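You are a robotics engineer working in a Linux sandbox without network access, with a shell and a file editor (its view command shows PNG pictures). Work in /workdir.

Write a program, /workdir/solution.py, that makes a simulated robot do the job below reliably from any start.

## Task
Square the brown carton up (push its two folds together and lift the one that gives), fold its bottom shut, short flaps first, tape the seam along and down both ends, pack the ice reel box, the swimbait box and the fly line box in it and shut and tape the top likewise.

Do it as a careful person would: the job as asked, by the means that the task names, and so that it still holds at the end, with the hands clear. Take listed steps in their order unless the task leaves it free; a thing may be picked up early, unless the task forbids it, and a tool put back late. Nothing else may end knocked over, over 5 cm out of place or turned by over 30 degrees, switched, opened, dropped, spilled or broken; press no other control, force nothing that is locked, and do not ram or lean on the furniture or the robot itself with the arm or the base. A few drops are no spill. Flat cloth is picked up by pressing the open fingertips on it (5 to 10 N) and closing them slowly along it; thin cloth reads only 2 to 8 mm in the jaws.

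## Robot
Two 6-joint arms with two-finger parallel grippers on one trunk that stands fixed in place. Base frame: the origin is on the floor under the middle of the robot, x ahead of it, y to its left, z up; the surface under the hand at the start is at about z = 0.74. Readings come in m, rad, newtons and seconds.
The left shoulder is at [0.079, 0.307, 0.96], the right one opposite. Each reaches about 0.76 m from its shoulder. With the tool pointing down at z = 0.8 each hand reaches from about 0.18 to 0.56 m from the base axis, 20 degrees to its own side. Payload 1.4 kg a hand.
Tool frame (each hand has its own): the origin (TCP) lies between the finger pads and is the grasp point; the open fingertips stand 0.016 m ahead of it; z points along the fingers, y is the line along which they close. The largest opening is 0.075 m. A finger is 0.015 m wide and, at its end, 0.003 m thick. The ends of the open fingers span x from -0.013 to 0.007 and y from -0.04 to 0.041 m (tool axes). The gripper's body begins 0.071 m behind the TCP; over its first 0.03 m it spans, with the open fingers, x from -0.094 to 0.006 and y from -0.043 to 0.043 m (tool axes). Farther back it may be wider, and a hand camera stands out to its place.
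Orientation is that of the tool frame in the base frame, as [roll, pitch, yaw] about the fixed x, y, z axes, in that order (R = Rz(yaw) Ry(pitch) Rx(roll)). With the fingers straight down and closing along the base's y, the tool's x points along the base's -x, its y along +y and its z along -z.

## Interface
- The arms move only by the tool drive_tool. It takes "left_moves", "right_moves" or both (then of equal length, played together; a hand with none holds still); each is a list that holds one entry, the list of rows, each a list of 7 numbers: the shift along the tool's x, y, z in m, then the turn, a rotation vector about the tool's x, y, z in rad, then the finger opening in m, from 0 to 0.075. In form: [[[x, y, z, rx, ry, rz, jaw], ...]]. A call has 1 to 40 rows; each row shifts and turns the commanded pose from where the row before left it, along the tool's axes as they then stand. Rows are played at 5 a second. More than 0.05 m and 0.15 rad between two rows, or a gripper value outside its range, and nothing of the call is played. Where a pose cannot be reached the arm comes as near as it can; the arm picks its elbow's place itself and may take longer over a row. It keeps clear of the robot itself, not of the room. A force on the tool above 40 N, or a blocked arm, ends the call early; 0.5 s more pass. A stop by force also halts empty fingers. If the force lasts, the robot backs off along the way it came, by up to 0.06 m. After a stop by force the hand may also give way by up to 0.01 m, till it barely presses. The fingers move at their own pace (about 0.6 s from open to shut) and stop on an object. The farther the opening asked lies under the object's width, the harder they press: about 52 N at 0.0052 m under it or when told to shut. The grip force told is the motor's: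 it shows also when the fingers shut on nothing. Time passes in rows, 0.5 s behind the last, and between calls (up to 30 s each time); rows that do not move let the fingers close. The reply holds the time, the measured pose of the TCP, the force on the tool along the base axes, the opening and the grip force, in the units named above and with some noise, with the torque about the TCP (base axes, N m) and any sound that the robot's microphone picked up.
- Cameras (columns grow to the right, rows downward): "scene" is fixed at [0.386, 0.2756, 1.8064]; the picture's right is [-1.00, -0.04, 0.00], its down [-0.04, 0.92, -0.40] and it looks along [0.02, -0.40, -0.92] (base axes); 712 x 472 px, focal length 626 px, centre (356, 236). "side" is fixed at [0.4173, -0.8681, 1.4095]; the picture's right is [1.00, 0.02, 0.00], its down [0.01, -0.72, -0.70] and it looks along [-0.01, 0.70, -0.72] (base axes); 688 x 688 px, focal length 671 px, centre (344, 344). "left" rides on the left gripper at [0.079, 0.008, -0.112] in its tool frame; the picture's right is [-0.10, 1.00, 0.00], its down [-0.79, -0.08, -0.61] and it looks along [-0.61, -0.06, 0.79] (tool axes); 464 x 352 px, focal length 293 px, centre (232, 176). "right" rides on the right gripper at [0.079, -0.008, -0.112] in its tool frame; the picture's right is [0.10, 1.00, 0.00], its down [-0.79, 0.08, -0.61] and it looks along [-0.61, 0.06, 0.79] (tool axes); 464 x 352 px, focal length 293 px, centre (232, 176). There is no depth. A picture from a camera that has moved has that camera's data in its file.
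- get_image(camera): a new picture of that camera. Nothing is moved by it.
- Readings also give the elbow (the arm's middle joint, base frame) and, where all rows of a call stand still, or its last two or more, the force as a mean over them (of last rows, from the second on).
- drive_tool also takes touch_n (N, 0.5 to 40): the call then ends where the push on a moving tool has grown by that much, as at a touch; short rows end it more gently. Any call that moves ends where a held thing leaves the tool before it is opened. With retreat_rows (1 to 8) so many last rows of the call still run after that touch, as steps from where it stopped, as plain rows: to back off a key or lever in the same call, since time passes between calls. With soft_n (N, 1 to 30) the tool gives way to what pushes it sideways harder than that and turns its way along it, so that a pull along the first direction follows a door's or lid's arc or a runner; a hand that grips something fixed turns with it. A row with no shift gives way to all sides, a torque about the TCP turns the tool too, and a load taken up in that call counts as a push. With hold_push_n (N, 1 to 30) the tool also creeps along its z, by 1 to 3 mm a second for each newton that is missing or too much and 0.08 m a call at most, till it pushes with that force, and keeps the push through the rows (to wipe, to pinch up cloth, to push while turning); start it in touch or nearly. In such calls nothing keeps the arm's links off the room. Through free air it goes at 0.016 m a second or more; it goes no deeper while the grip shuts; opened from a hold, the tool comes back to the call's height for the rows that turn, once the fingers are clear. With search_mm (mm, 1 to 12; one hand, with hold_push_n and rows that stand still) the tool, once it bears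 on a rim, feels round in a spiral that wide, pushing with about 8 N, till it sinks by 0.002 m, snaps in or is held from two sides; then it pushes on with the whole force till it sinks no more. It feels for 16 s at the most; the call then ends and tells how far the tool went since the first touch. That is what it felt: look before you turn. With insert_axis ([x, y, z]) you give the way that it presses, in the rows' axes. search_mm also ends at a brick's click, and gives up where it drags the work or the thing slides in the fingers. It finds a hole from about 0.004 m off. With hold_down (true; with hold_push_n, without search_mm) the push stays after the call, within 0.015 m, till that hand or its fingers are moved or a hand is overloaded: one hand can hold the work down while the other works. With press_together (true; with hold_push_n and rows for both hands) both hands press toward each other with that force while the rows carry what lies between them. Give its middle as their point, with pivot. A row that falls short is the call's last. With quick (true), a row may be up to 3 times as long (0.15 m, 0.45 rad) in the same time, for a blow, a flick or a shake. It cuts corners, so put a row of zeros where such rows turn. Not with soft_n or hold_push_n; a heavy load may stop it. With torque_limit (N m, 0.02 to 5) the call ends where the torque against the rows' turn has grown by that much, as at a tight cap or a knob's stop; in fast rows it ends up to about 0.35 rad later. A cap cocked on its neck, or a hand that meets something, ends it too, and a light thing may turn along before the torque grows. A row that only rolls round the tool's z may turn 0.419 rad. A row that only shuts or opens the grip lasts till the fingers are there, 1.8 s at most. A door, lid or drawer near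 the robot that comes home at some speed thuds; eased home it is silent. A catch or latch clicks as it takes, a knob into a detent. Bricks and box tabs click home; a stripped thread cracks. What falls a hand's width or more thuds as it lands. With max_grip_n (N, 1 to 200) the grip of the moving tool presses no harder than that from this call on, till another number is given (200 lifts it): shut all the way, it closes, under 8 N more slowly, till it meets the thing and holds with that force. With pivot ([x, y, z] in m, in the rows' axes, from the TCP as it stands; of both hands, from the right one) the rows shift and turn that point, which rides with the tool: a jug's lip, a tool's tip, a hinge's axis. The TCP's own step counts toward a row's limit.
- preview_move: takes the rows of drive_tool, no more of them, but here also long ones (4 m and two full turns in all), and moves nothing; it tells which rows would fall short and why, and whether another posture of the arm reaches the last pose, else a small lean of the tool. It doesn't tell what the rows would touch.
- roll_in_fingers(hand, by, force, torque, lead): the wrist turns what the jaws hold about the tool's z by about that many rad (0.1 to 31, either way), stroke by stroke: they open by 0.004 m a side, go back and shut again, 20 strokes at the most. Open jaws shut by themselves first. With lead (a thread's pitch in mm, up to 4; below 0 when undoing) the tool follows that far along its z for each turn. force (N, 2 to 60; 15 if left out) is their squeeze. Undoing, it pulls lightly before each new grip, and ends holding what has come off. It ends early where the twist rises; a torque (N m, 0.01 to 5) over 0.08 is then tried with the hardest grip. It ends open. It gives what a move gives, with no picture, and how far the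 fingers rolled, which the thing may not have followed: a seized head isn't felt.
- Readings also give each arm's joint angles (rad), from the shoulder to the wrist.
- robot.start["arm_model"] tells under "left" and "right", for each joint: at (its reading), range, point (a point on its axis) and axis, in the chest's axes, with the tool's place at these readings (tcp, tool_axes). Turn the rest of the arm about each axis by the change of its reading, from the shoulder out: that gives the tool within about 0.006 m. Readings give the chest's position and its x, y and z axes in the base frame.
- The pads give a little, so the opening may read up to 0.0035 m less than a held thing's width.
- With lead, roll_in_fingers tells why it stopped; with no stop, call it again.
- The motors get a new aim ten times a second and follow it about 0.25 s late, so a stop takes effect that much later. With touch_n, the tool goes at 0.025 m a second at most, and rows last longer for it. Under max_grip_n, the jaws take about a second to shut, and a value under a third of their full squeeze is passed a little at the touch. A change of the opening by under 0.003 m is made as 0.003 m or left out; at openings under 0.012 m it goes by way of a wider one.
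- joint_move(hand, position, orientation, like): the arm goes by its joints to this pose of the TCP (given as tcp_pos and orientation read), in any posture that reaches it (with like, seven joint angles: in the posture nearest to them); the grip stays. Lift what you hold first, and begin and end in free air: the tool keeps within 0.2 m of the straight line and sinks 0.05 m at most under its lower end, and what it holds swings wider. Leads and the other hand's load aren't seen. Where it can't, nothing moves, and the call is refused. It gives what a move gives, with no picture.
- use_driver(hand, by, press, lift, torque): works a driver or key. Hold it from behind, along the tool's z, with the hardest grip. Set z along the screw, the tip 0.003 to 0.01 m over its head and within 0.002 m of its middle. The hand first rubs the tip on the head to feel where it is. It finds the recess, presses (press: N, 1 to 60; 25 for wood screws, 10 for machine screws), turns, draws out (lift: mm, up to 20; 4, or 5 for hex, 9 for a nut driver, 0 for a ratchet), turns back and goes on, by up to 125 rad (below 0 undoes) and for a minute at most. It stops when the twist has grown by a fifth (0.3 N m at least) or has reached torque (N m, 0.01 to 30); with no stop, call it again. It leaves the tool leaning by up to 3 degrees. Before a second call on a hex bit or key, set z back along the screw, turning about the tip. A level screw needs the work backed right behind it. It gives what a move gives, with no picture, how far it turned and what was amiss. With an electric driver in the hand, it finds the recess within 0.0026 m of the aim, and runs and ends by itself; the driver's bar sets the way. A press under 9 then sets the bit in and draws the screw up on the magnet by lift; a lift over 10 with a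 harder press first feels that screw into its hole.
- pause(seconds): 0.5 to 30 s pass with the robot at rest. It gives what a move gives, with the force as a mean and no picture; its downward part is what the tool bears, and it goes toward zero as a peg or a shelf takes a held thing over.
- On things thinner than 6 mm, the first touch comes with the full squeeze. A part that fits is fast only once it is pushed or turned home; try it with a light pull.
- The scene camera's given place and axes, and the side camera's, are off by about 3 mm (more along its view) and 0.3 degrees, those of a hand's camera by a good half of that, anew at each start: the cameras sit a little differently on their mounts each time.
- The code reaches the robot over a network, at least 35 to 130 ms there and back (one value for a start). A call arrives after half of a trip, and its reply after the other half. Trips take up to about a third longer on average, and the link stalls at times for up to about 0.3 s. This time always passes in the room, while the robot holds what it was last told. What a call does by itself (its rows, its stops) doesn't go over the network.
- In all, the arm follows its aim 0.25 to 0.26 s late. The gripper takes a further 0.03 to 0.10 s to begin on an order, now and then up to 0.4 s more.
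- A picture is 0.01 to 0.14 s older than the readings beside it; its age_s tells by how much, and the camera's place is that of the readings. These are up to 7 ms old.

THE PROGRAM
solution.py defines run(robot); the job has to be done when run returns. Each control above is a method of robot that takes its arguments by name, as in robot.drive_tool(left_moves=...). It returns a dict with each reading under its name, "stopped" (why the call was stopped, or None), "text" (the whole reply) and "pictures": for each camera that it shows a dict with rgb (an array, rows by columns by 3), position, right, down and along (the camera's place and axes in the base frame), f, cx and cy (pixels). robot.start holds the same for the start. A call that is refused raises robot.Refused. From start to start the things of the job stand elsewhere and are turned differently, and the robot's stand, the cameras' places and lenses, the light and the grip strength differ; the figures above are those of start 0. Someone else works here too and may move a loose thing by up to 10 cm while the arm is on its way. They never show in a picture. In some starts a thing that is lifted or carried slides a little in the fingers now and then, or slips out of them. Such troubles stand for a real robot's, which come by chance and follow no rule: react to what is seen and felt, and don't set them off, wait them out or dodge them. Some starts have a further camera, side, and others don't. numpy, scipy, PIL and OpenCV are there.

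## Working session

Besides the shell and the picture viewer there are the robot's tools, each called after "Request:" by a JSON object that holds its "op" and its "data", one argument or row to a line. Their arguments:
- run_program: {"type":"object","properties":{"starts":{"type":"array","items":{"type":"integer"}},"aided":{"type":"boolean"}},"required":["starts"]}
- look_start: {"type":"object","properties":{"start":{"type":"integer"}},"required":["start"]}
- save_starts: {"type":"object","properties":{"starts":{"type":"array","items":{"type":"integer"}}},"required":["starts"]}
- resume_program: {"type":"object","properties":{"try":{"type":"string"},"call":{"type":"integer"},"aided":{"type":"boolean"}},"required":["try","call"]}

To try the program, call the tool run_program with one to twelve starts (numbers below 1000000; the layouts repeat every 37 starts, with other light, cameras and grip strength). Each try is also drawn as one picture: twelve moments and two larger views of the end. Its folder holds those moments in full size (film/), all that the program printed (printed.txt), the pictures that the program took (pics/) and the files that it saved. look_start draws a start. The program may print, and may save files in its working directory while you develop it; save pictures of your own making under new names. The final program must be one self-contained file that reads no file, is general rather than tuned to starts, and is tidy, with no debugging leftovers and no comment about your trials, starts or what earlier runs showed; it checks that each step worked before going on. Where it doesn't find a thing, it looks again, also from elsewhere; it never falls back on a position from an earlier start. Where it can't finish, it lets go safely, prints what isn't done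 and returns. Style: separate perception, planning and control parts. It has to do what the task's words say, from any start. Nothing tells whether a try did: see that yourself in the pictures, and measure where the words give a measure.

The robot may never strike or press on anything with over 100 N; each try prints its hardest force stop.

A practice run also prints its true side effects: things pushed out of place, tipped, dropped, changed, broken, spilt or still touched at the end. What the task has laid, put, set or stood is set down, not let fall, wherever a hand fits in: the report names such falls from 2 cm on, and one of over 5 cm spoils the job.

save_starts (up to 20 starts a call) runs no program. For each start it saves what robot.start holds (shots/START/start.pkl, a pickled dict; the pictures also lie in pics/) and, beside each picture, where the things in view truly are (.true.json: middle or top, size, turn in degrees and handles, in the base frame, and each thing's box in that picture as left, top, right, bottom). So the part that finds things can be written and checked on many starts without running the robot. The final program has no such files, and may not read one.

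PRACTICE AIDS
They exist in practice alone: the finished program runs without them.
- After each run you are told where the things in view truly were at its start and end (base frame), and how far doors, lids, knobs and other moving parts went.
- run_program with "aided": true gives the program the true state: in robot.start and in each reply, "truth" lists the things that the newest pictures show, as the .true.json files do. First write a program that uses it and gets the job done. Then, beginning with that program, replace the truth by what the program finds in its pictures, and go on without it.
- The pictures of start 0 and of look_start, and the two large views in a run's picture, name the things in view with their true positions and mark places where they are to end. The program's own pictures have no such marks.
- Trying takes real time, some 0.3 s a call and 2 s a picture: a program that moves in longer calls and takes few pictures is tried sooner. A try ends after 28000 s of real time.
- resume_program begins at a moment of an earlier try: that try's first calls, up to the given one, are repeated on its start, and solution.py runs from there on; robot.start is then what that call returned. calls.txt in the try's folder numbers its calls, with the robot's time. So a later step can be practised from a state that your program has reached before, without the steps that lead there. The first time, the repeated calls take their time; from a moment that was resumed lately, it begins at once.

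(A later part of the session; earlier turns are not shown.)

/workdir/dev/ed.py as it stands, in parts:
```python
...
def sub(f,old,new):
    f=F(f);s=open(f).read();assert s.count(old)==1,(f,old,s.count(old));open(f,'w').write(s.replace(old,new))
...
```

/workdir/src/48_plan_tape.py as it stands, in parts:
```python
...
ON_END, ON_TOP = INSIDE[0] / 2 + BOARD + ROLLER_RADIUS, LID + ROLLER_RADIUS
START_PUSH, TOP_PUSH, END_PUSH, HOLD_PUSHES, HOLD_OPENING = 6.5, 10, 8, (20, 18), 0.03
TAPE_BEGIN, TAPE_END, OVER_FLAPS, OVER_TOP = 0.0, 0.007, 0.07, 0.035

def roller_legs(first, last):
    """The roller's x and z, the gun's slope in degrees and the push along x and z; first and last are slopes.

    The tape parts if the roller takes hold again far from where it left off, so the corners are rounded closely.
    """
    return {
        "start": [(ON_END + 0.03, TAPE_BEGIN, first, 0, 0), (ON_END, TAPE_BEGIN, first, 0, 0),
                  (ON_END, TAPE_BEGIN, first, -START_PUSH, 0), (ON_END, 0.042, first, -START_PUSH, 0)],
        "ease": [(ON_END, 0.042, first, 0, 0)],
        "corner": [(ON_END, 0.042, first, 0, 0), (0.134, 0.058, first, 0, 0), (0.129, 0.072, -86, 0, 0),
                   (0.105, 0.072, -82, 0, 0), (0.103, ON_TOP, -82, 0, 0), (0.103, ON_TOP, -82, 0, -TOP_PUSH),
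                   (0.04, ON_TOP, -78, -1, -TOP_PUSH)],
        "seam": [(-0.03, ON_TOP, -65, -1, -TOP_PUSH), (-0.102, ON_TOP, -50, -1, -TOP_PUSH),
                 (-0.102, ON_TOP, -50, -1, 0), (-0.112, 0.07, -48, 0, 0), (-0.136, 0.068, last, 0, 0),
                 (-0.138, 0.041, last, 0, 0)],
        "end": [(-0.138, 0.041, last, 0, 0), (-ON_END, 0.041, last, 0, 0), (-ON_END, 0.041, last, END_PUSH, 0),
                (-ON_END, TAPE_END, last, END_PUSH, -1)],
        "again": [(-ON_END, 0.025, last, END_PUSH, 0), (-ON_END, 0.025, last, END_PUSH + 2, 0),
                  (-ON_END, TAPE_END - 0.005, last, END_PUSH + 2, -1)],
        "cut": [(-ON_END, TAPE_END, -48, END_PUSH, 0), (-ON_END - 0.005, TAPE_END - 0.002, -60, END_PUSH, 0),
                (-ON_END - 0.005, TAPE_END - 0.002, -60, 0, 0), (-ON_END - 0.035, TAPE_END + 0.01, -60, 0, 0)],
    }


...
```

```bash
cd /workdir && python3 - <<'E'
import sys;sys.path.insert(0,'dev')
from ed import *
sub('48','TAPE_BEGIN, TAPE_END, OVER_FLAPS, OVER_TOP = 0.0, 0.007,','TAPE_BEGIN, TAPE_END, OVER_FLAPS, OVER_TOP = 0.004, 0.007,')
sub('48','(ON_END, 0.042, first, -START_PUSH, 0)],','(ON_END, 0.044, first, -START_PUSH, 0)],')
sub('48','"ease": [(ON_END, 0.042, first, 0, 0)],','"ease": [(ON_END, 0.044, first, 0, 0)],')
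sub('48','"corner": [(ON_END, 0.042, first, 0, 0),','"corner": [(ON_END, 0.044, first, 0, 0),')
E
cat src/47_plan_gun.py; grep -n -A48 "^GUN\b\|^# The tape gun\|^ROLL\|^HANDLE" src/22_shapes.py | head -90; cat src/62_lookout.py
```

```text
# ----------------------------------------------------------------------------------------------
# Planning: taking the tape gun up and laying it down. It is the right hand's tool
# ----------------------------------------------------------------------------------------------

GUN_OPENING, GUN_HOVER = 0.055, 0.06


def gun_grip(camera, along, rake, depth=0.008):
    """Tool poses in the gun's frame that take the handle from the hub's side; camera is 1 where that is at the nose."""
    camera, along, depth = (np.asarray(values)[..., None] for values in (camera, along, depth))
    return pose(along * X + HANDLE[1] * Y - depth * Z, tool_axes(swung(-Z, X, rake), camera * swung(X, Z, rake)))


def gun_grips(gun):
    """All grips on the handle from above that keep off the roll and the plate, and how much speaks against each."""
    over = quarters_over(gun.frame)
    camera, along, rake, depth = grid(vec(-1, 1), vec(-0.115, -0.09, -0.075, -0.045), np.arange(-40, 41, 10) * DEG,
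                                      vec(0.008, 0) if over else vec(0.008))
    grips = turned(gun_grip(camera, along, rake, depth), -over * SHUT * X, HANDLE)
    hand = moved_balls(grips, np.vstack([both_fingers(GUN_OPENING), PALM_BALLS]))
    room = clearance(hand, gun.solids + moved(pose(), gun.screens[:1] if over else [], 0.003))
    costs = np.abs(along + 0.045) + 0.05 * np.abs(rake) + 10 * np.maximum(0.008 - room, 0) + 3 * (0.008 - depth)
    return grips[room > 0.002], costs[room > 0.002]


def quarters_over(frame):
    """By how many quarter turns about its handle a gun has rolled from lying hub up."""
    return round(np.arctan2(frame[2, 1], frame[2, 2]) / SHUT)


def backed_off(grips):
    """These grips, drawn back square to the handle till the fingers are clear of it."""
    return shifted(grips, -GUN_HOVER * unit(grips[..., :3, 2] * (0, 1, 1)))


def gun_worth(scene, frames, grips):
    """The worth of taking or leaving the gun at these poses with these grips."""
    tools, hovers = ((frames @ poses).reshape(-1, 4, 4) for poses in (grips, backed_off(grips)))
    score = worth("right", [tools, hovers], GUN_OPENING, scene.blocks(GUN))
    score[clearance(arm_balls("right", tools, GUN_OPENING), [TABLE_BLOCK]) < -0.001] = 0
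    return score.reshape((frames @ grips).shape[:-2])


def gun_spots(scene, frames, room):
    """Those poses at which the gun lies on the table and clear of other things."""
    balls = moved_balls(frames, scene.things[GUN].load(pose()))
    free = clearance(balls, scene.blocks(GUN) + TRUNK) > room
    return frames[free & (scene.inland(apply(frames, [ROLL, ROLLER])).min(axis=1) > 0.01)]


def gun_stands(scene, home, grip):
    """Poses beside the work from which the gun can be taken with this grip, the best first."""
    spots = spots_in((0.27, 0.56), (-0.62, -0.39), 0.025)
    frames = gun_spots(scene, scattered(home, spots, np.arange(0, 101, 12) * DEG), 0.03)
    distance, angle = gap(frames, home)
    score = gun_worth(scene, frames, grip)
    rating = np.minimum(score, 0.22) - 0.3 * distance - 0.03 * angle - np.maximum(frames[:, 1, 3] + 0.46, 0)
    order = np.argsort(-rating)
    return some(frames[order[score[order] > 2 * LEAST][:60]], "to lay the " + GUN)


def open_spots(scene, axes, turns):
    """Poses with free table all round for a gun with these axes, turned by these angles; those most inland first."""
    spots = spots_in((0.3, 0.58), (-0.6, -0.3), 0.04)
    frames = gun_spots(scene, scattered(scene.things[GUN].resting(pose(axes=axes)), spots, turns * DEG), 0.04)
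    return some(frames[np.argsort(-scene.inland(frames[:, :3, 3]))], "to lay the " + GUN)


def righting_poses(scene):
    """Poses in which a gun that has fallen on its edge or hub tips a quarter turn toward lying hub up, when let go.

    On its edge, it is left with its handle toward the robot, in reach for the next quarter turn.
    """
    over = quarters_over(scene.things[GUN].frame)
    if abs(over) == 2:
        return open_spots(scene, rot(-104 * DEG * X) @ rot(-12 * DEG * Z), np.arange(-90, 1, 15))
    return open_spots(scene, rot(over * 20 * DEG * X), np.arange(0, 360, 30))


def plan_gun_shift(scene, goals):
    """A grip with which the gun can be taken where it is and laid down at one of the goals; and that goal."""
    grips, costs = gun_grips(scene.things[GUN])
    score = np.minimum(gun_worth(scene, scene.things[GUN].frame, grips), gun_worth(scene, goals[:, None], grips))
    rating = 1 + np.minimum(score, 0.2) - costs - np.linspace(0, 0.07, len(goals))[:, None]
    goal, grip = best(some(np.where(score > LEAST, rating, 0), "to lay the " + GUN), "move the " + GUN)
    return grips[grip], goals[goal]


def plan_righting(scene):
    """A grip and a goal that right a fallen gun by a quarter turn, or else lay it where that can be done next."""
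    gun, goals = scene.things[GUN], righting_poses(scene)
    with contextlib.suppress(NoWay):
        return plan_gun_shift(scene, goals)
    grips = gun_grips(gun)[0]
    grips = some(grips[gun_worth(scene, goals[:, None], grips).max(axis=0) > 1.5 * LEAST], "to right the " + GUN)
    stands = open_spots(scene, gun.frame[:3, :3], np.arange(0, 360, 30))
    return plan_gun_shift(scene, stands[gun_worth(scene, stands[:, None], grips).max(axis=1) > 3 * LEAST])


17:HANDLE, ROLL, ROLLER = vec(-0.091, -0.017, 0), vec(0.036, 0.0085, 0), vec(0.1415, -0.0505, 0)
18:ROLLER_RADIUS, GUN_WEIGHT, GUN_WEIGHT_POINT = 0.012, 4.0, vec(0.02, 0, 0)
19-GUN_ON_HUB = rot(-4 * DEG * Y) @ rot(np.pi * X)
20-GUN_ON_EDGE = [rot(roll * X) @ rot(pitch * DEG * Z) for roll, pitch in ((-SHUT, -21), (-SHUT, 47), (SHUT, 7))]
21-CORNERS = np.column_stack(grid(*[[-1, 1]] * 3))
22-
23-
24-class Block:
25-    """A box."""
26-
27-    def __init__(self, frame, size):
28-        self.frame, self.half = frame, np.asarray(size, float) / 2
29-
30-    def corners(self):
31-        return apply(self.frame, CORNERS * self.half)
32-
33-    def local(self, points):
34-        return (points - self.frame[:3, 3]) @ self.frame[:3, :3]
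35-
36-    def distance(self, points):
37-        beyond = np.abs(self.local(points)) - self.half
38-        outside = np.maximum(beyond, 0)
39-        return np.sqrt(dot(outside, outside)) + np.minimum(beyond.max(axis=-1), 0)
40-
41-    def hides(self, eye, points):
42-        """Whether the box lies between the eye and each point."""
43-        start, way = self.local(eye), self.local(points) - self.local(eye) + 1e-12
44-        first, second = (-self.half - start) / way, (self.half - start) / way
45-        enters, leaves = np.minimum(first, second).max(axis=-1), np.maximum(first, second).min(axis=-1)
46-        return (enters < leaves) & (enters < 1) & (leaves > 0)
47-
48-    def balls(self, pitch=0.04):
49-        """Balls that fill the box."""
50-        radius = min(self.half.min(), pitch / 2)
51-        ticks = [np.linspace(radius - h, h - radius, int(np.ceil(2 * (h - radius) / pitch)) + 1) for h in self.half]
52-        points = np.column_stack(grid(*ticks))
53-        return np.column_stack([apply(self.frame, points), np.full(len(points), radius)])
54-
55-    def rim(self, inset, pitch):
56-        """Points a little within the box's edges."""
57-        half = np.maximum(self.half - inset, 0)
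58-        points = np.column_stack(grid(*[np.linspace(-h, h, int(np.ceil(2 * h / pitch)) + 1) for h in half]))
59-        return apply(self.frame, points[np.isclose(np.abs(points), half).sum(axis=1) >= 2])
60-
61-
62-def moved(frame, blocks, grown=0.0):
63-    return [Block(frame @ block.frame, 2 * (block.half + grown)) for block in blocks]
64-
65-
66-def disc(middle, radius, height, strips=6):
# ----------------------------------------------------------------------------------------------
# Control: taking pictures and keeping the scene up to date
# ----------------------------------------------------------------------------------------------

SEARCH_SPOTS = (("right", 0.43, -0.5), ("left", 0.45, 0.2), ("left", 0.62, 0.1), ("right", 0.45, -0.2),
                ("left", 0.3, 0.1), ("right", 0.3, -0.45), ("left", 0.45, 0.38), ("right", 0.55, -0.62),
                ("right", 0.65, -0.2))
SURE, LIKELY, FAIR = 0.7, 0.45, 0.35
FEW_POINTS, BARE, STAYS_SHUT = 25, 0.05, 66 * DEG


class Lookout:
    def __init__(self, rig):
        self.rig, self.scene = rig, rig.scene
        self.fixed = [camera for camera in rig.calibration.cameras if camera not in HANDS]

    def views(self, *hands):
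        """New pictures from the fixed cameras and from these hands where they are."""
        return [self.rig.view(camera) for camera in self.fixed + list(hands)]

    def look(self, hand, points, **wishes):
        """Take a hand's camera to where it sees the points."""
        rig = self.rig
        rig.travel(hand, plan_look(self.scene, hand, rig.calibration.mounts[hand], rig.at(hand), rig.balls(OTHER[hand]),
                                   points, **wishes))
        return rig.view(hand)

    def look_over(self, hand, x, y):
        return self.look(hand, np.column_stack(grid(x + vec(-0.12, 0, 0.12), y + vec(-0.13, 0, 0.13), [TABLE])),
                         distance=0.4)

    def survey(self):
        """Calibrate hands and cameras on the flat carton, and find everything."""
        rig, scene = self.rig, self.scene
        scene.put(at(Thing(LEAFLET, {}, [Block(pose((0.8, -0.1, 0.88)), (0.56, 1.0, 0.3))]), pose()))
        views = [rig.view(camera, picture) for camera, picture in rig.reading["pictures"].items()]
        rig.rest(*HANDS)
        views += self.views()
        flat = Carton(frame=lying(upright(TABLE * Z, -SHUT), FLAT))
        for spots in np.array_split(np.arange(len(SEARCH_SPOTS)), 4):
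            views += [self.look_over(*SEARCH_SPOTS[k]) for k in spots[:2]]
            rough = [view for view in views if view.camera not in HANDS]
            fits = [refined(rough, guess, TRUNK) for guess in guesses(views, flat, [flat.frame[:3, :3]])]
            scene.put(best_fit(fits).thing)
            for hand in HANDS:
                rig.rest(OTHER[hand])
                earlier = []
                for _ in range(5):
                    views.append(self.look(hand, scene.carton.hull().rim(0, 0.13), unlike=earlier, distance=0.36))
                    earlier.append(rig.at(hand))
            rig.rest(*HANDS)
            if rig.calibration.fit(views, scene.carton, TRUNK + PLINTHS).share > FAIR:
                break
        else:
            raise Stuck(f"the {CARTON} is nowhere to be seen")
        scene.put(right_way_round(views, scene.carton))
        scene.table = find_table(views)
        del scene.things[LEAFLET]
        for thing in [leaflet(), tape_gun(), *map(item, ITEMS)]:
            scene.put(self.search([thing], [np.eye(3)], views))

    def search(self, shapes, attitudes, views):
        """Find a thing anywhere. Where these views don't show it, look again and from elsewhere.

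        A spot at which a little of it seems to show is looked at next.
        """
        name, hands = shapes[0].name, [hand for hand in HANDS if hand not in self.rig.held]
        spots, hints, newer = [None] + [spot for spot in SEARCH_SPOTS if spot[0] in hands], [], []
        choices = [views]
        while True:
            for choice in choices:
                fit = best_fit(find(choice, shape, attitudes, self.scene.hiding(name)) for shape in shapes)
                if fit.hits >= FEW_POINTS and fit.share >= FAIR * (0.6 if name == LEAFLET else 1):
                    return fit.thing
            is_hint = fit.hits > FEW_POINTS / 3 and all(gap(hint, fit.thing.frame)[0] > 0.1 for hint in hints)
            if not newer:
                self.rig.rest(*HANDS)
            elif is_hint and len(hints) < 3:
                hints.append(fit.thing.frame)
                spots.insert(0, (max(hands, key=lambda hand: SIDE[hand] * hints[-1][1, 3]), *hints[-1][:2, 3]))
            if not spots:
                raise Stuck(f"the {name} is nowhere to be seen")
            spot = spots.pop(0)
            newer += [self.look_over(*spot)] if spot else self.views()
            choices = [view for view in views if view.camera in HANDS] + newer, newer

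    def look_over_boxes(self):
        """A view from above of the boxes on the table, which the carton may hide from the fixed cameras."""
        middles = [self.scene.things[name].frame[:3, 3] for name in ITEMS if name in self.scene.things]
        return [self.look("left", np.array(middles), facing=Z, distance=0.38)] if middles else []

    def check_boxes(self, views, but):
        """Someone may move a box to where a hand is about to go; these views must not show any at a new place."""
        for name in [name for name in ITEMS if name in self.scene.things and name != but]:
            box, hiding = self.scene.things[name], self.scene.hiding(name)
            fit = refined(views, box, hiding)
            if fit.share < SURE or fit.hits < FEW_POINTS:
                fit = best_fit([fit, find(views, box, [box.frame[:3, :3]], hiding)])
            if fit.hits >= FEW_POINTS and fit.share > 0.6 and gap(fit.thing.frame, box.frame)[0] > 0.02:
                self.scene.put(nearest_twin(fit.thing, box.frame))
                raise Moved(f"the {name} is not where it was")

    def glance(self, name, views, *other_shapes):
        """Correct a thing's pose by these views. Gives False if they show that it is gone."""
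        shapes, hiding = [self.scene.things[name], *other_shapes], self.scene.hiding(name)
        fit = best_fit(refined(views, shape, hiding) for shape in shapes)
        if fit.shown < FEW_POINTS:
            return True
        if fit.share < SURE:
            fit = best_fit([fit] + [find(views, shape, [shape.frame[:3, :3]], hiding) for shape in shapes])
        if fit.share < SURE and name in ITEMS:
            tipped = find(views, fit.thing, resting_attitudes(fit.thing), hiding)
            fit = tipped if tipped.share > max(SURE, fit.share + 0.15) and tipped.hits > fit.hits else fit
        if fit.share >= FAIR:
            self.scene.put(nearest_twin(fit.thing, shapes[0].frame))
        return fit.share >= FAIR

    def locate(self, name, views, *other_shapes):
        """Correct a thing's pose by these views, or find it anew if it is not there."""
        if not self.glance(name, views, *other_shapes):
            self.find_anew(name, views, *other_shapes)
        return self.scene.things[name]

    def find_anew(self, name, views, *other_shapes):
        thing = self.scene.things[name]
        self.scene.put(nearest_twin(self.search([thing, *other_shapes], resting_attitudes(thing), views), thing.frame))

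    def inspect(self, name, hands=None, *other_shapes):
        """Locate a thing with a hand's camera brought to look at it."""
        expected = self.scene.things[name]
        self.glance(name, self.views(), *other_shapes)
        thing = self.scene.things[name]
        points = apply(thing.frame, thing.corners())
        hands = hands or [max(set(HANDS) - set(self.rig.held), key=lambda hand: SIDE[hand] * points[:, 1].mean())]
        with self.scene.wary_of(expected):
            views = [self.look(hand, points) for hand in hands]
        return self.locate(name, views + self.views(), expected, *other_shapes)

    def inspect_load(self, hand, from_aside=False):
        """Find out how a thing sits in a hand's fingers; from aside, the other hand's camera sees how it is tilted."""
        rig, (name, _), other = self.rig, self.rig.held[hand], OTHER[hand]
        thing, tool, aside = self.scene.things[name], rig.at(hand), []
        if from_aside:
            aside = [self.look(other, apply(thing.frame, thing.solids[0].corners()), distance=0.28,
                               facing=tool[:3, 1] * np.sign(tool[:3, 1] @ (ARM_BASE[other] - tool[:3, 3])))]
            aside[0].doubt = 0.02
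        views, hiding = self.views(hand), self.scene.hiding(name)
        fit = refined(aside + views, thing, hiding, NARROWING, tool)
        if max(fit.share, refined(views, fit.thing, hiding, NARROWING[-1:], tool).share) < LIKELY:
            raise Mishap(f"the {name} has shifted in the fingers")
        self.scene.put(fit.thing)
        rig.held[hand] = name, inverse(fit.thing.frame) @ tool
        return rig.held[hand][1]

    def look_on_flaps(self, first):
        """Views of the standing carton's upper end from both hands, one after the other, and from the fixed cameras."""
        frame = self.scene.carton.rightward().frame
        points = apply(frame, np.column_stack(grid((-0.11, 0, 0.11), (-0.07, 0.07), [LID])))
        return [self.look(hand, points, facing=unit(Z - 0.7 * SIDE[hand] * frame[:3, 0]), distance=0.27)
                for hand in (first, OTHER[first]) if hand not in self.rig.held] + self.views()

    def inspect_flaps(self, hand, flaps=(), angle=0):
        """Locate the standing carton and read its upper flaps, of which this hand may have folded some to an angle."""
        scene, before = self.scene, self.scene.carton.upper
        self.glance(CARTON, self.views(hand), scene.carton.folded(flaps, angle))
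        scene.put(scene.carton.changed(upper=before))
        views = self.look_on_flaps(hand)
        carton = self.locate(CARTON, views, scene.carton.folded(flaps, angle))
        open_to_view = SHORTS + LONGS if carton.upper[list(LONGS)].max() < 20 * DEG else LONGS
        self.read_flaps(views, flaps, [index for index in open_to_view if index not in flaps])

    def read_flaps(self, views, flaps, untouched=()):
        """Read the angles of some upper flaps, and check those of untouched ones."""
        carton, hiding = self.scene.carton, self.scene.hiding(CARTON)
        for index in (*flaps, *untouched):
            carton = with_flap_read(views, carton, index, hiding, 7.0 if index in untouched else 2.0)
        self.scene.put(refined(views, carton, hiding, NARROWING[2:]).thing)

    def sees_shut(self, views):
        """Whether both long flaps, which have been pressed shut, are so in these views."""
        self.scene.put(self.scene.carton.folded(range(4), SHUT))
        self.read_flaps(views, (), LONGS)
        return self.scene.carton.upper[list(LONGS)].min() > STAYS_SHUT

    def relocate_carton(self, views, closely):
        """Find the carton after a move that was cut short; one that lies may have opened or fallen flat."""
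        carton = self.scene.carton
        unfolded = not carton.stands() and max(*carton.upper, *carton.lower) < 20 * DEG
        carton = self.locate(CARTON, views, *(opening_stages(carton.place()) if unfolded else ()))
        if closely and carton.stands():
            self.inspect_flaps("right")
        elif closely:
            self.inspect(CARTON)

    def sees_inside(self, hand, name):
        """Whether a box shows within the open carton, from where the hand is or else from right above."""
        carton, (colour, _) = self.scene.carton, ITEMS[name]
        if not carton.stands() or carton.lower.min() < 80 * DEG:
            return False
        points = apply(carton.frame, np.column_stack(grid(np.arange(-9, 10) / 100, np.arange(-6, 7) / 100, [0])))

        def shows(view):
            view.chroma -= TINT_IN_CARTON
            coloured = sample(view.like(colour), view.project(points)) > 0.5
            return np.sum(view.clear_to(points, carton.blocks()) & coloured) > 8

        return shows(self.rig.view(hand)) or any(
            shows(self.look(hand, points[::7], facing=unit(Z + 0.3 * carton.frame[:3, :3] @ side))) for side in SIDES)

    def inspect_tape(self):
        """Whether the long flaps stay shut, and tape lies along the seam and down both ends."""
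        self.rig.rest(*HANDS)
        carton, views = self.scene.carton, self.views()
        for hand, end in (("right", X), ("left", -X)):
            points = apply(carton.frame, [ON_END * end + LID * Z, ON_END * end - 0.01 * Z, LID * Z])
            views.append(self.look(hand, points, facing=carton.frame[:3, :3] @ unit(end + 0.2 * Z), distance=0.26))
        self.locate(CARTON, views)
        if not (self.sees_shut(views) or self.sees_shut(views + self.look_on_flaps("right"))):
            return False
        self.scene.put(self.scene.carton.folded(range(4), SHUT))
        return not np.any(tape_contrasts(views, self.scene.carton) < BARE)
```

```bash
cd /workdir && sed -n 66,135p src/22_shapes.py; sed -n 1,215p src/32_finding.py; cat exp/drop.py
```

```text
def disc(middle, radius, height, strips=6):
    size = 2 * radius * np.cos(np.pi / 2 / strips), 2 * radius * np.sin(np.pi / 2 / strips), height
    return [Block(upright(middle, np.pi * k / strips), size) for k in range(strips)]


def crease(side):
    """The middle of the upper crease of the wall that faces this way."""
    return side * (np.append(INSIDE, 0) + BOARD) / 2 + Z * (0.0467 if side[0] else 0.0506)


def span(side):
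    return INSIDE[1] if side[0] else INSIDE[0]


def wall(side):
    return Block(pose(crease(side) * (1, 1, 0), np.column_stack([Z, cross(side, Z), side])),
                 (2 * crease(side)[2], span(side), BOARD))


def flap(side, angle, end=1):
    """A flap of the upper (1) or lower (-1) end; its x runs out from the crease and its z faces outward."""
    out, face = swung(end * Z, -side, angle), swung(side, end * Z, angle)
    return Block(pose(crease(side) * (1, 1, end) + out * FLAP / 2, np.column_stack([out, cross(face, out), face])),
                 (FLAP, span(side) - 2 * BOARD, BOARD))


def lying(place, opened):
    """The frame of a carton that lies on a long wall at this place, whose x runs to the fold that lifts."""
    height = BOARD + INSIDE[1] / 2 * np.sin(opened)
    return place @ pose(height * Z + INSIDE[1] / 2 * np.cos(opened) * X, np.column_stack([X, Z, -Y]))


class Thing:
    """Something on the table: coloured parts to know it by, screens that may hide these, solid blocks, and a pose."""

    screens = ()

    def __init__(self, name, parts, solids, screens=()):
        self.name, self.parts, self.solids, self.screens = name, parts, solids, screens
        self.frame = None

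    def blocks(self, grown=0.0):
        return [] if self.frame is None else moved(self.frame, self.solids, grown)

    def corners(self):
        return np.vstack([block.corners() for block in self.solids])

    def hull(self):
        low, high = self.corners().min(axis=0), self.corners().max(axis=0)
        return Block(self.frame @ pose((low + high) / 2), high - low)

    def load(self, grip):
        """The thing as balls in the frame of the tool that holds it so."""
        return np.vstack([block.balls(0.03) for block in moved(inverse(grip), self.solids)])

    def resting(self, frames):
        """These poses, raised or lowered onto the table."""
        return shifted(frames, (TABLE - apply(frames, self.corners())[..., 2].min(axis=-1))[..., None] * Z)


class Carton(Thing):
    """Four walls that may lean, with flaps at both ends; their angles are in the order of SIDES."""

    def __init__(self, lean=FLAT - SHUT, upper=(0, 0, 0, 0), lower=(0, 0, 0, 0), frame=None):
        self.lean, self.upper, self.lower = lean, vec(*upper), vec(*lower)
        hinge = -INSIDE[1] / 2 * Y
        skew = INSIDE[1] * (swung(Y, -X, lean) - Y)
        self.seats = [shifted(turned(pose(), lean * Z, hinge + side * INSIDE[0] / 2), -skew / 2) if side[0]
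                      else pose(skew * side[1] / 2) for side in SIDES]
        solids = [moved(seat, [wall(side), flap(side, high), flap(side, low, -1)])
# ----------------------------------------------------------------------------------------------
# Perception: calibration, and finding the things
# ----------------------------------------------------------------------------------------------

JOINT_DOUBT = vec(0.5, 1.0, 1.0, 2.0, 2.0, 3.0) * DEG
BASE_DOUBT, BASE_LEAN = vec(0.003, 0.003, 0.002, 0.3 * DEG, 0.45 * DEG, 0.1 * DEG), -0.7 * DEG * Y
MOUNT_DOUBT = vec(*[0.0018] * 3, *[0.2 * DEG] * 3)
FIXED_DOUBT = vec(0.003, 0.003, 0.006, *[0.3 * DEG] * 3)
PLACE_DOUBT = vec(0.03, 0.03, 0.3)
GRIP_DOUBT = vec(0.008, 0.001, 0.008, 0.5 * DEG, 8 * DEG, 0.5 * DEG)
NARROWING = (0.024, 0.012, 0.006, 0.003, 0.003)


def read_pose(reading, hand):
    return pose(reading[hand + "_tcp_pos"], Rotation.from_euler("xyz", reading[hand + "_orientation"]).as_matrix())


def nudged(frame, values):
    """A pose slid along the table and turned about its own place."""
    return shifted(turned(frame, values[2] * Z, frame[:3, 3]), (values[0], values[1], 0))


def weights_of(lines):
    """Neighbouring points of an outline err together, so each counts for only a part of a measurement."""
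    return 0.15 * np.concatenate([line.weights for line in lines])


def drifts_of(lines):
    """How the misses of all outlines change as each of their views drifts."""
    return block_diag(*[line.normals for line in lines])


class Calibration:
    """What lies between the told poses of hands and cameras and the true ones.

    Each joint reads a little off. The readings are made good for the fingertips in front of the shoulder,
    which acts as a shift of the arm's base.
    """

    def __init__(self, start):
        self.cameras = list(start["pictures"])
        self.mounts = {hand: inverse(read_pose(start, hand)) @ camera_frame(start["pictures"][hand]) for hand in HANDS}
        self.doubt = np.concatenate([JOINT_DOUBT, BASE_DOUBT] * 2
                                    + [MOUNT_DOUBT if camera in HANDS else FIXED_DOUBT for camera in self.cameras])
        self.take(np.zeros(len(self.doubt)))

    def take(self, values):
        self.values, self.offsets, self.bases = values, {}, {}
        for hand, (offsets, base) in zip(HANDS, values[:24].reshape(2, 2, 6)):
            home = pose(ARM_BASE[hand] + (0.31, 0, -0.1), rot(np.pi * Y))
            shift = base[:3] + (bent(hand, home, 0) - bent(hand, home, offsets))[:3, 3]
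            self.offsets[hand] = offsets
            self.bases[hand] = shifted(turned(pose(), BASE_LEAN + base[3:], home[:3, 3]), shift)
            ARM_ERRORS[hand] = self.bases[hand], offsets + sag(hand, home)

    def bent(self, hand, tool, sense):
        return bent(hand, tool, sense * (self.offsets[hand] + sag(hand, tool))) @ inverse(bent(hand, tool, 0)) @ tool

    def true(self, hand, read):
        return self.bases[hand] @ self.bent(hand, read, 1)

    def read(self, hand, true):
        return self.bent(hand, inverse(self.bases[hand]) @ true, -1)

    def camera(self, camera, given):
        if camera in HANDS:
            given = self.true(camera, given @ inverse(self.mounts[camera])) @ self.mounts[camera]
        error = self.values[24:].reshape(-1, 6)[self.cameras.index(camera)]
        return given @ pose(error[:3], rot(error[3:]))

    def fit(self, views, carton, hiding):
        """Fit all errors, and the carton's place, to its outline in many views."""
        start, count = carton.frame, len(self.values)
        spread = np.concatenate([self.doubt, PLACE_DOUBT / 3, np.full(2 * len(views), 0.001)])
        values = np.zeros(len(spread))

        def misses(trial):
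            self.take(trial[:count])
            carton.frame = nudged(start, trial[count:count + 3])
            for view in views:
                view.frame = self.camera(view.camera, view.given)
            blocks = carton.blocks()
            return np.concatenate([line.misses(blocks) for line in lines])

        for within in (0.036, 0.03) + NARROWING:
            lines = [Outline(view, carton.blocks(), hiding).search("card", within) for view in views]
            values = adjust(misses, weights_of(lines), values, spread, within / 3, drifts_of(lines))
            left_over = misses(values)
        return Fit(carton, *agreement(lines, left_over))


class Fit:
    """A thing as fitted to some views: how many points of its outline they show, and what share lie on edges."""

    def __init__(self, thing, hits, shown):
        self.thing, self.hits, self.shown, self.share = thing, hits, shown, hits / max(shown, 1)
        self.merit = hits * self.share


def best_fit(fits):
    return max(fits, key=lambda fit: fit.merit)


def at(thing, frame):
    twin = copy.copy(thing)
    twin.frame = frame
    return twin


def variants(thing, holder=None):
    """The thing as a function of the values that pictures can correct, and how far each may be off."""
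    if holder is not None:
        seat = inverse(holder) @ thing.frame
        return lambda values: at(thing, holder @ pose(values[:3], rot(values[3:6])) @ seat), GRIP_DOUBT
    if not isinstance(thing, Carton) or thing.is_flat():
        return lambda values: at(thing, nudged(thing.frame, values)), PLACE_DOUBT

    unbent, braced = np.abs(thing.upper) < 12 * DEG, max(*thing.upper[:2], *thing.lower[:2]) > 80 * DEG
    lean, upper = thing.lean * (not braced), thing.upper * ~unbent

    def shape(values):
        carton = thing.changed(lean=lean + values[3], upper=upper + values[4:])
        return at(carton, carton.resting(nudged(thing.frame, values)))

    loose = np.select([unbent, np.abs(upper - SHUT) < 12 * DEG], [2, 1], 8) if thing.stands() else np.ones(4)
    return shape, np.concatenate([PLACE_DOUBT, np.append(2 if braced else 5 if thing.stands() else 20, loose) * DEG])


def refined(views, thing, hiding, narrowing=NARROWING, holder=None):
    """Fit a thing to the views from nearby: on the table, or in the fingers of a tool at the holder's pose.

    No camera is known exactly, so each view may drift a little across its line of sight.
    """
    shape, own_spread = variants(thing, holder)
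    count, spread = len(own_spread), np.append(own_spread, np.repeat([view.doubt for view in views], 2))
    values = np.zeros(len(spread))
    (colour, _), = thing.parts.items()

    def seen(trial):
        variant = shape(trial[:count])
        return moved(variant.frame, variant.parts[colour])

    def misses(trial):
        blocks = seen(trial)
        return np.concatenate([line.misses(blocks) for line in lines])

    for within in narrowing:
        blocks, screens = seen(values), moved(shape(values[:count]).frame, thing.screens)
        lines = [Outline(view, blocks, hiding + screens).search(colour, within, drift)
                 for view, drift in zip(views, values[count:].reshape(-1, 2))]
        values = adjust(misses, weights_of(lines), values, spread, within / 3, drifts_of(lines))
    return Fit(shape(values[:count]), *agreement(lines, misses(values) + drifts_of(lines) @ values[count:]))


def board_edges(boards, ends=(1,)):
    """Points along the sides and the far or near end of boards, the way off the board there, and its normal."""
    across, along = np.linspace(-0.92, 0.92, 12), np.linspace(-0.3, 0.9, 5)
    edges = [(end * X, across[:, None] * Y) for end in ends] + [(side * Y, along[:, None] * X) for side in (-1, 1)]
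    points, outward = np.vstack([out + run for out, run in edges]), np.vstack([out + 0 * run for out, run in edges])
    return (np.array([apply(board.frame, points * board.half) for board in boards]),
            np.array([outward @ board.frame[:3, :3].T for board in boards]),
            np.array([[board.frame[:3, 2]] for board in boards]))


def edge_evidence(view, points, outward, normals, hiding):
    """How plainly card ends at each of these points: from a little below zero to one; zero out of sight or edge-on."""
    contrast = 0
    for offset in (0.003, 0.006):
        inside, outside = (view.project(points + sense * offset * outward) for sense in (-1, 1))
        shade = np.log(sample(view.light, inside) / sample(view.light, outside))
        card = sample(view.like("card"), inside)
        change = 2.5 * np.abs(shade) + 1 - sample(view.like("card"), outside)
        contrast += card * np.minimum(change, 1) - 0.3 * (1 - card)
    facing = dot(unit(view.frame[:3, 3] - points), normals)
    on_face = points - 0.004 * outward + 0.6 * BOARD * np.sign(facing)[..., None] * normals
    seen = view.clear_to(on_face, hiding) * view.clear_to(points + 0.006 * outward, ())
    return (contrast / 2 - 0.15) * seen * np.minimum(4 * np.abs(facing), 1)


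def seen_through(view, boards, hiding):
    """For each board, at how many spots of its outer half the view plainly shows something else than card."""
    spots = np.column_stack(grid((0.1, 0.45, 0.8), np.linspace(-0.85, 0.85, 6), [0]))
    points = np.array([apply(board.frame, spots * board.half) for board in boards])
    other = (view.light > 0.3) * (1 - ndimage.maximum_filter(view.like("card"), 7))
    return np.sum(sample(other, view.project(points)) * view.clear_to(points, hiding), axis=1)


def with_flap_read(views, carton, index, hiding, trust=2.0):
    """The carton with an upper flap at the angle at which it explains most edges that nothing else explains.

    Trust is the evidence that it takes to move the flap far from its supposed angle. A long flap that has been
    pressed shut springs only halfway back.
    """
    first, last = (-10, 120) if index in SHORTS else (40 if carton.upper[index] > 80 * DEG else -10, 90)
    angles = np.arange(first, last + 1, 2) * DEG
    flaps = moved(carton.seat(index), [flap(SIDES[index], angle) for angle in angles])
    others = carton.without_flap(index)
    own, opposite = board_edges(flaps), board_edges([carton.blocks()[3 * (index ^ 1) + 1]], (1, -1))
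    score = -trust * np.minimum(np.abs(angles - carton.upper[index]), 1)
    for view in views:
        weight = 1 if view.camera in HANDS else 0.5
        score += weight * edge_evidence(view, *own, hiding + others).sum(axis=1)
        score -= weight * seen_through(view, flaps, hiding + others) / 2
        taken, spots = np.maximum(edge_evidence(view, *opposite, hiding + others), 0), opposite[0] - 0.006 * opposite[1]
        score -= [weight * np.sum(taken * board.hides(view.frame[:3, 3], spots)) for board in flaps]
    return carton.folded([index], angles[np.argmax(ndimage.gaussian_filter1d(score, 1))])


def tape_contrasts(views, carton):
    """For spots along the seam and down both ends, how much the middle differs from the card on both sides of it."""
    tracks = [(np.linspace(-0.09, 0.09, 10)[:, None] * X + LID * Z, Z)]
    tracks += [(end * OUTSIDE[0] / 2 + vec(0.04, 0.03, 0.02)[:, None] * Z, end) for end in (X, -X)]
    across, contrasts = vec(-0.05, -0.044, -0.009, -0.005, 0.005, 0.009, 0.044, 0.05)[:, None] * Y, []
    for spots, face in tracks:
        points, seen = apply(carton.frame, spots[:, None] + across), []
# the gun is let go at a random point of its way to the strip's start, DROPS times
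DROPS = 4; Dev.drops = 0; Dev.rnd = None
_follow2 = Rig.follow
def f(s, paths, *a, **k):
    who = caller()
    if not (who.startswith('tape:') and 'travel' in who and s.held.get('right') and 'right' in paths and Dev.drops < DROPS): return _follow2(s, paths, *a, **k)
    Dev.rnd = Dev.rnd or np.random.default_rng(int(abs(s.scene.carton.frame[0, 3]) * 1e7)); Dev.drops += 1
    path = list(paths['right']); n = int(Dev.rnd.uniform(.25, 1.1) * len(path)); n = min(n, len(path) - 1)
    _follow2(s, {'right': path[:max(n - 3, 1)]}, *a)
    name, grip = s.held['right']; keep_bearing = s.bearing
    rows, sent = [], s.sent['right']
    aims = s.calibration.read('right', s.bearing('right', np.array([path[min(max(n - 3, 1) + i, len(path) - 1)] for i in range(7)])))
    for i, aim in enumerate(aims):
        step, sent = inverse(sent) @ aim, aim
        rows.append([float(v) for v in (*step[:3, 3], *rotvec_of(step), .045 if i >= 2 else 0)])
    s.call(s.robot.drive_tool, right_moves=[rows]); s.sent['right'] = read_pose(s.reading, 'right')
    s.call(s.robot.pause, seconds=1.5)
    s.call(s.robot.drive_tool, right_moves=[[[0.] * 7] * 4])
    dlog('DROP', Dev.drops, f'{n}/{len(path)}', 'held' if s.held else '', s.gap('right'))
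    raise Mishap('dropped on purpose')
Rig.follow = f
def gun_note(s, r, *a):
    if GUN in (r.name,) and GUN in Dev.truth:
        t = Dev.truth[GUN]; dlog('GUNPOSE over', quarters_over(r.frame), f'pitch {np.arcsin(r.frame[2, 0]) / DEG:.0f}', t['centre'], t['yaw'], t['tilt'], t.get('handles'), '' if GUN in Dev.fresh else 'stale')
patch(Lookout, 'search', gun_note)
patch(Job, 'pull', lambda s, r, n: dlog('PULLED', n))
patch(Job, 'lay_gun', lambda s, r, g: dlog('LAID', xyy(g), quarters_over(g), round(g[2, 2], 2)))
```

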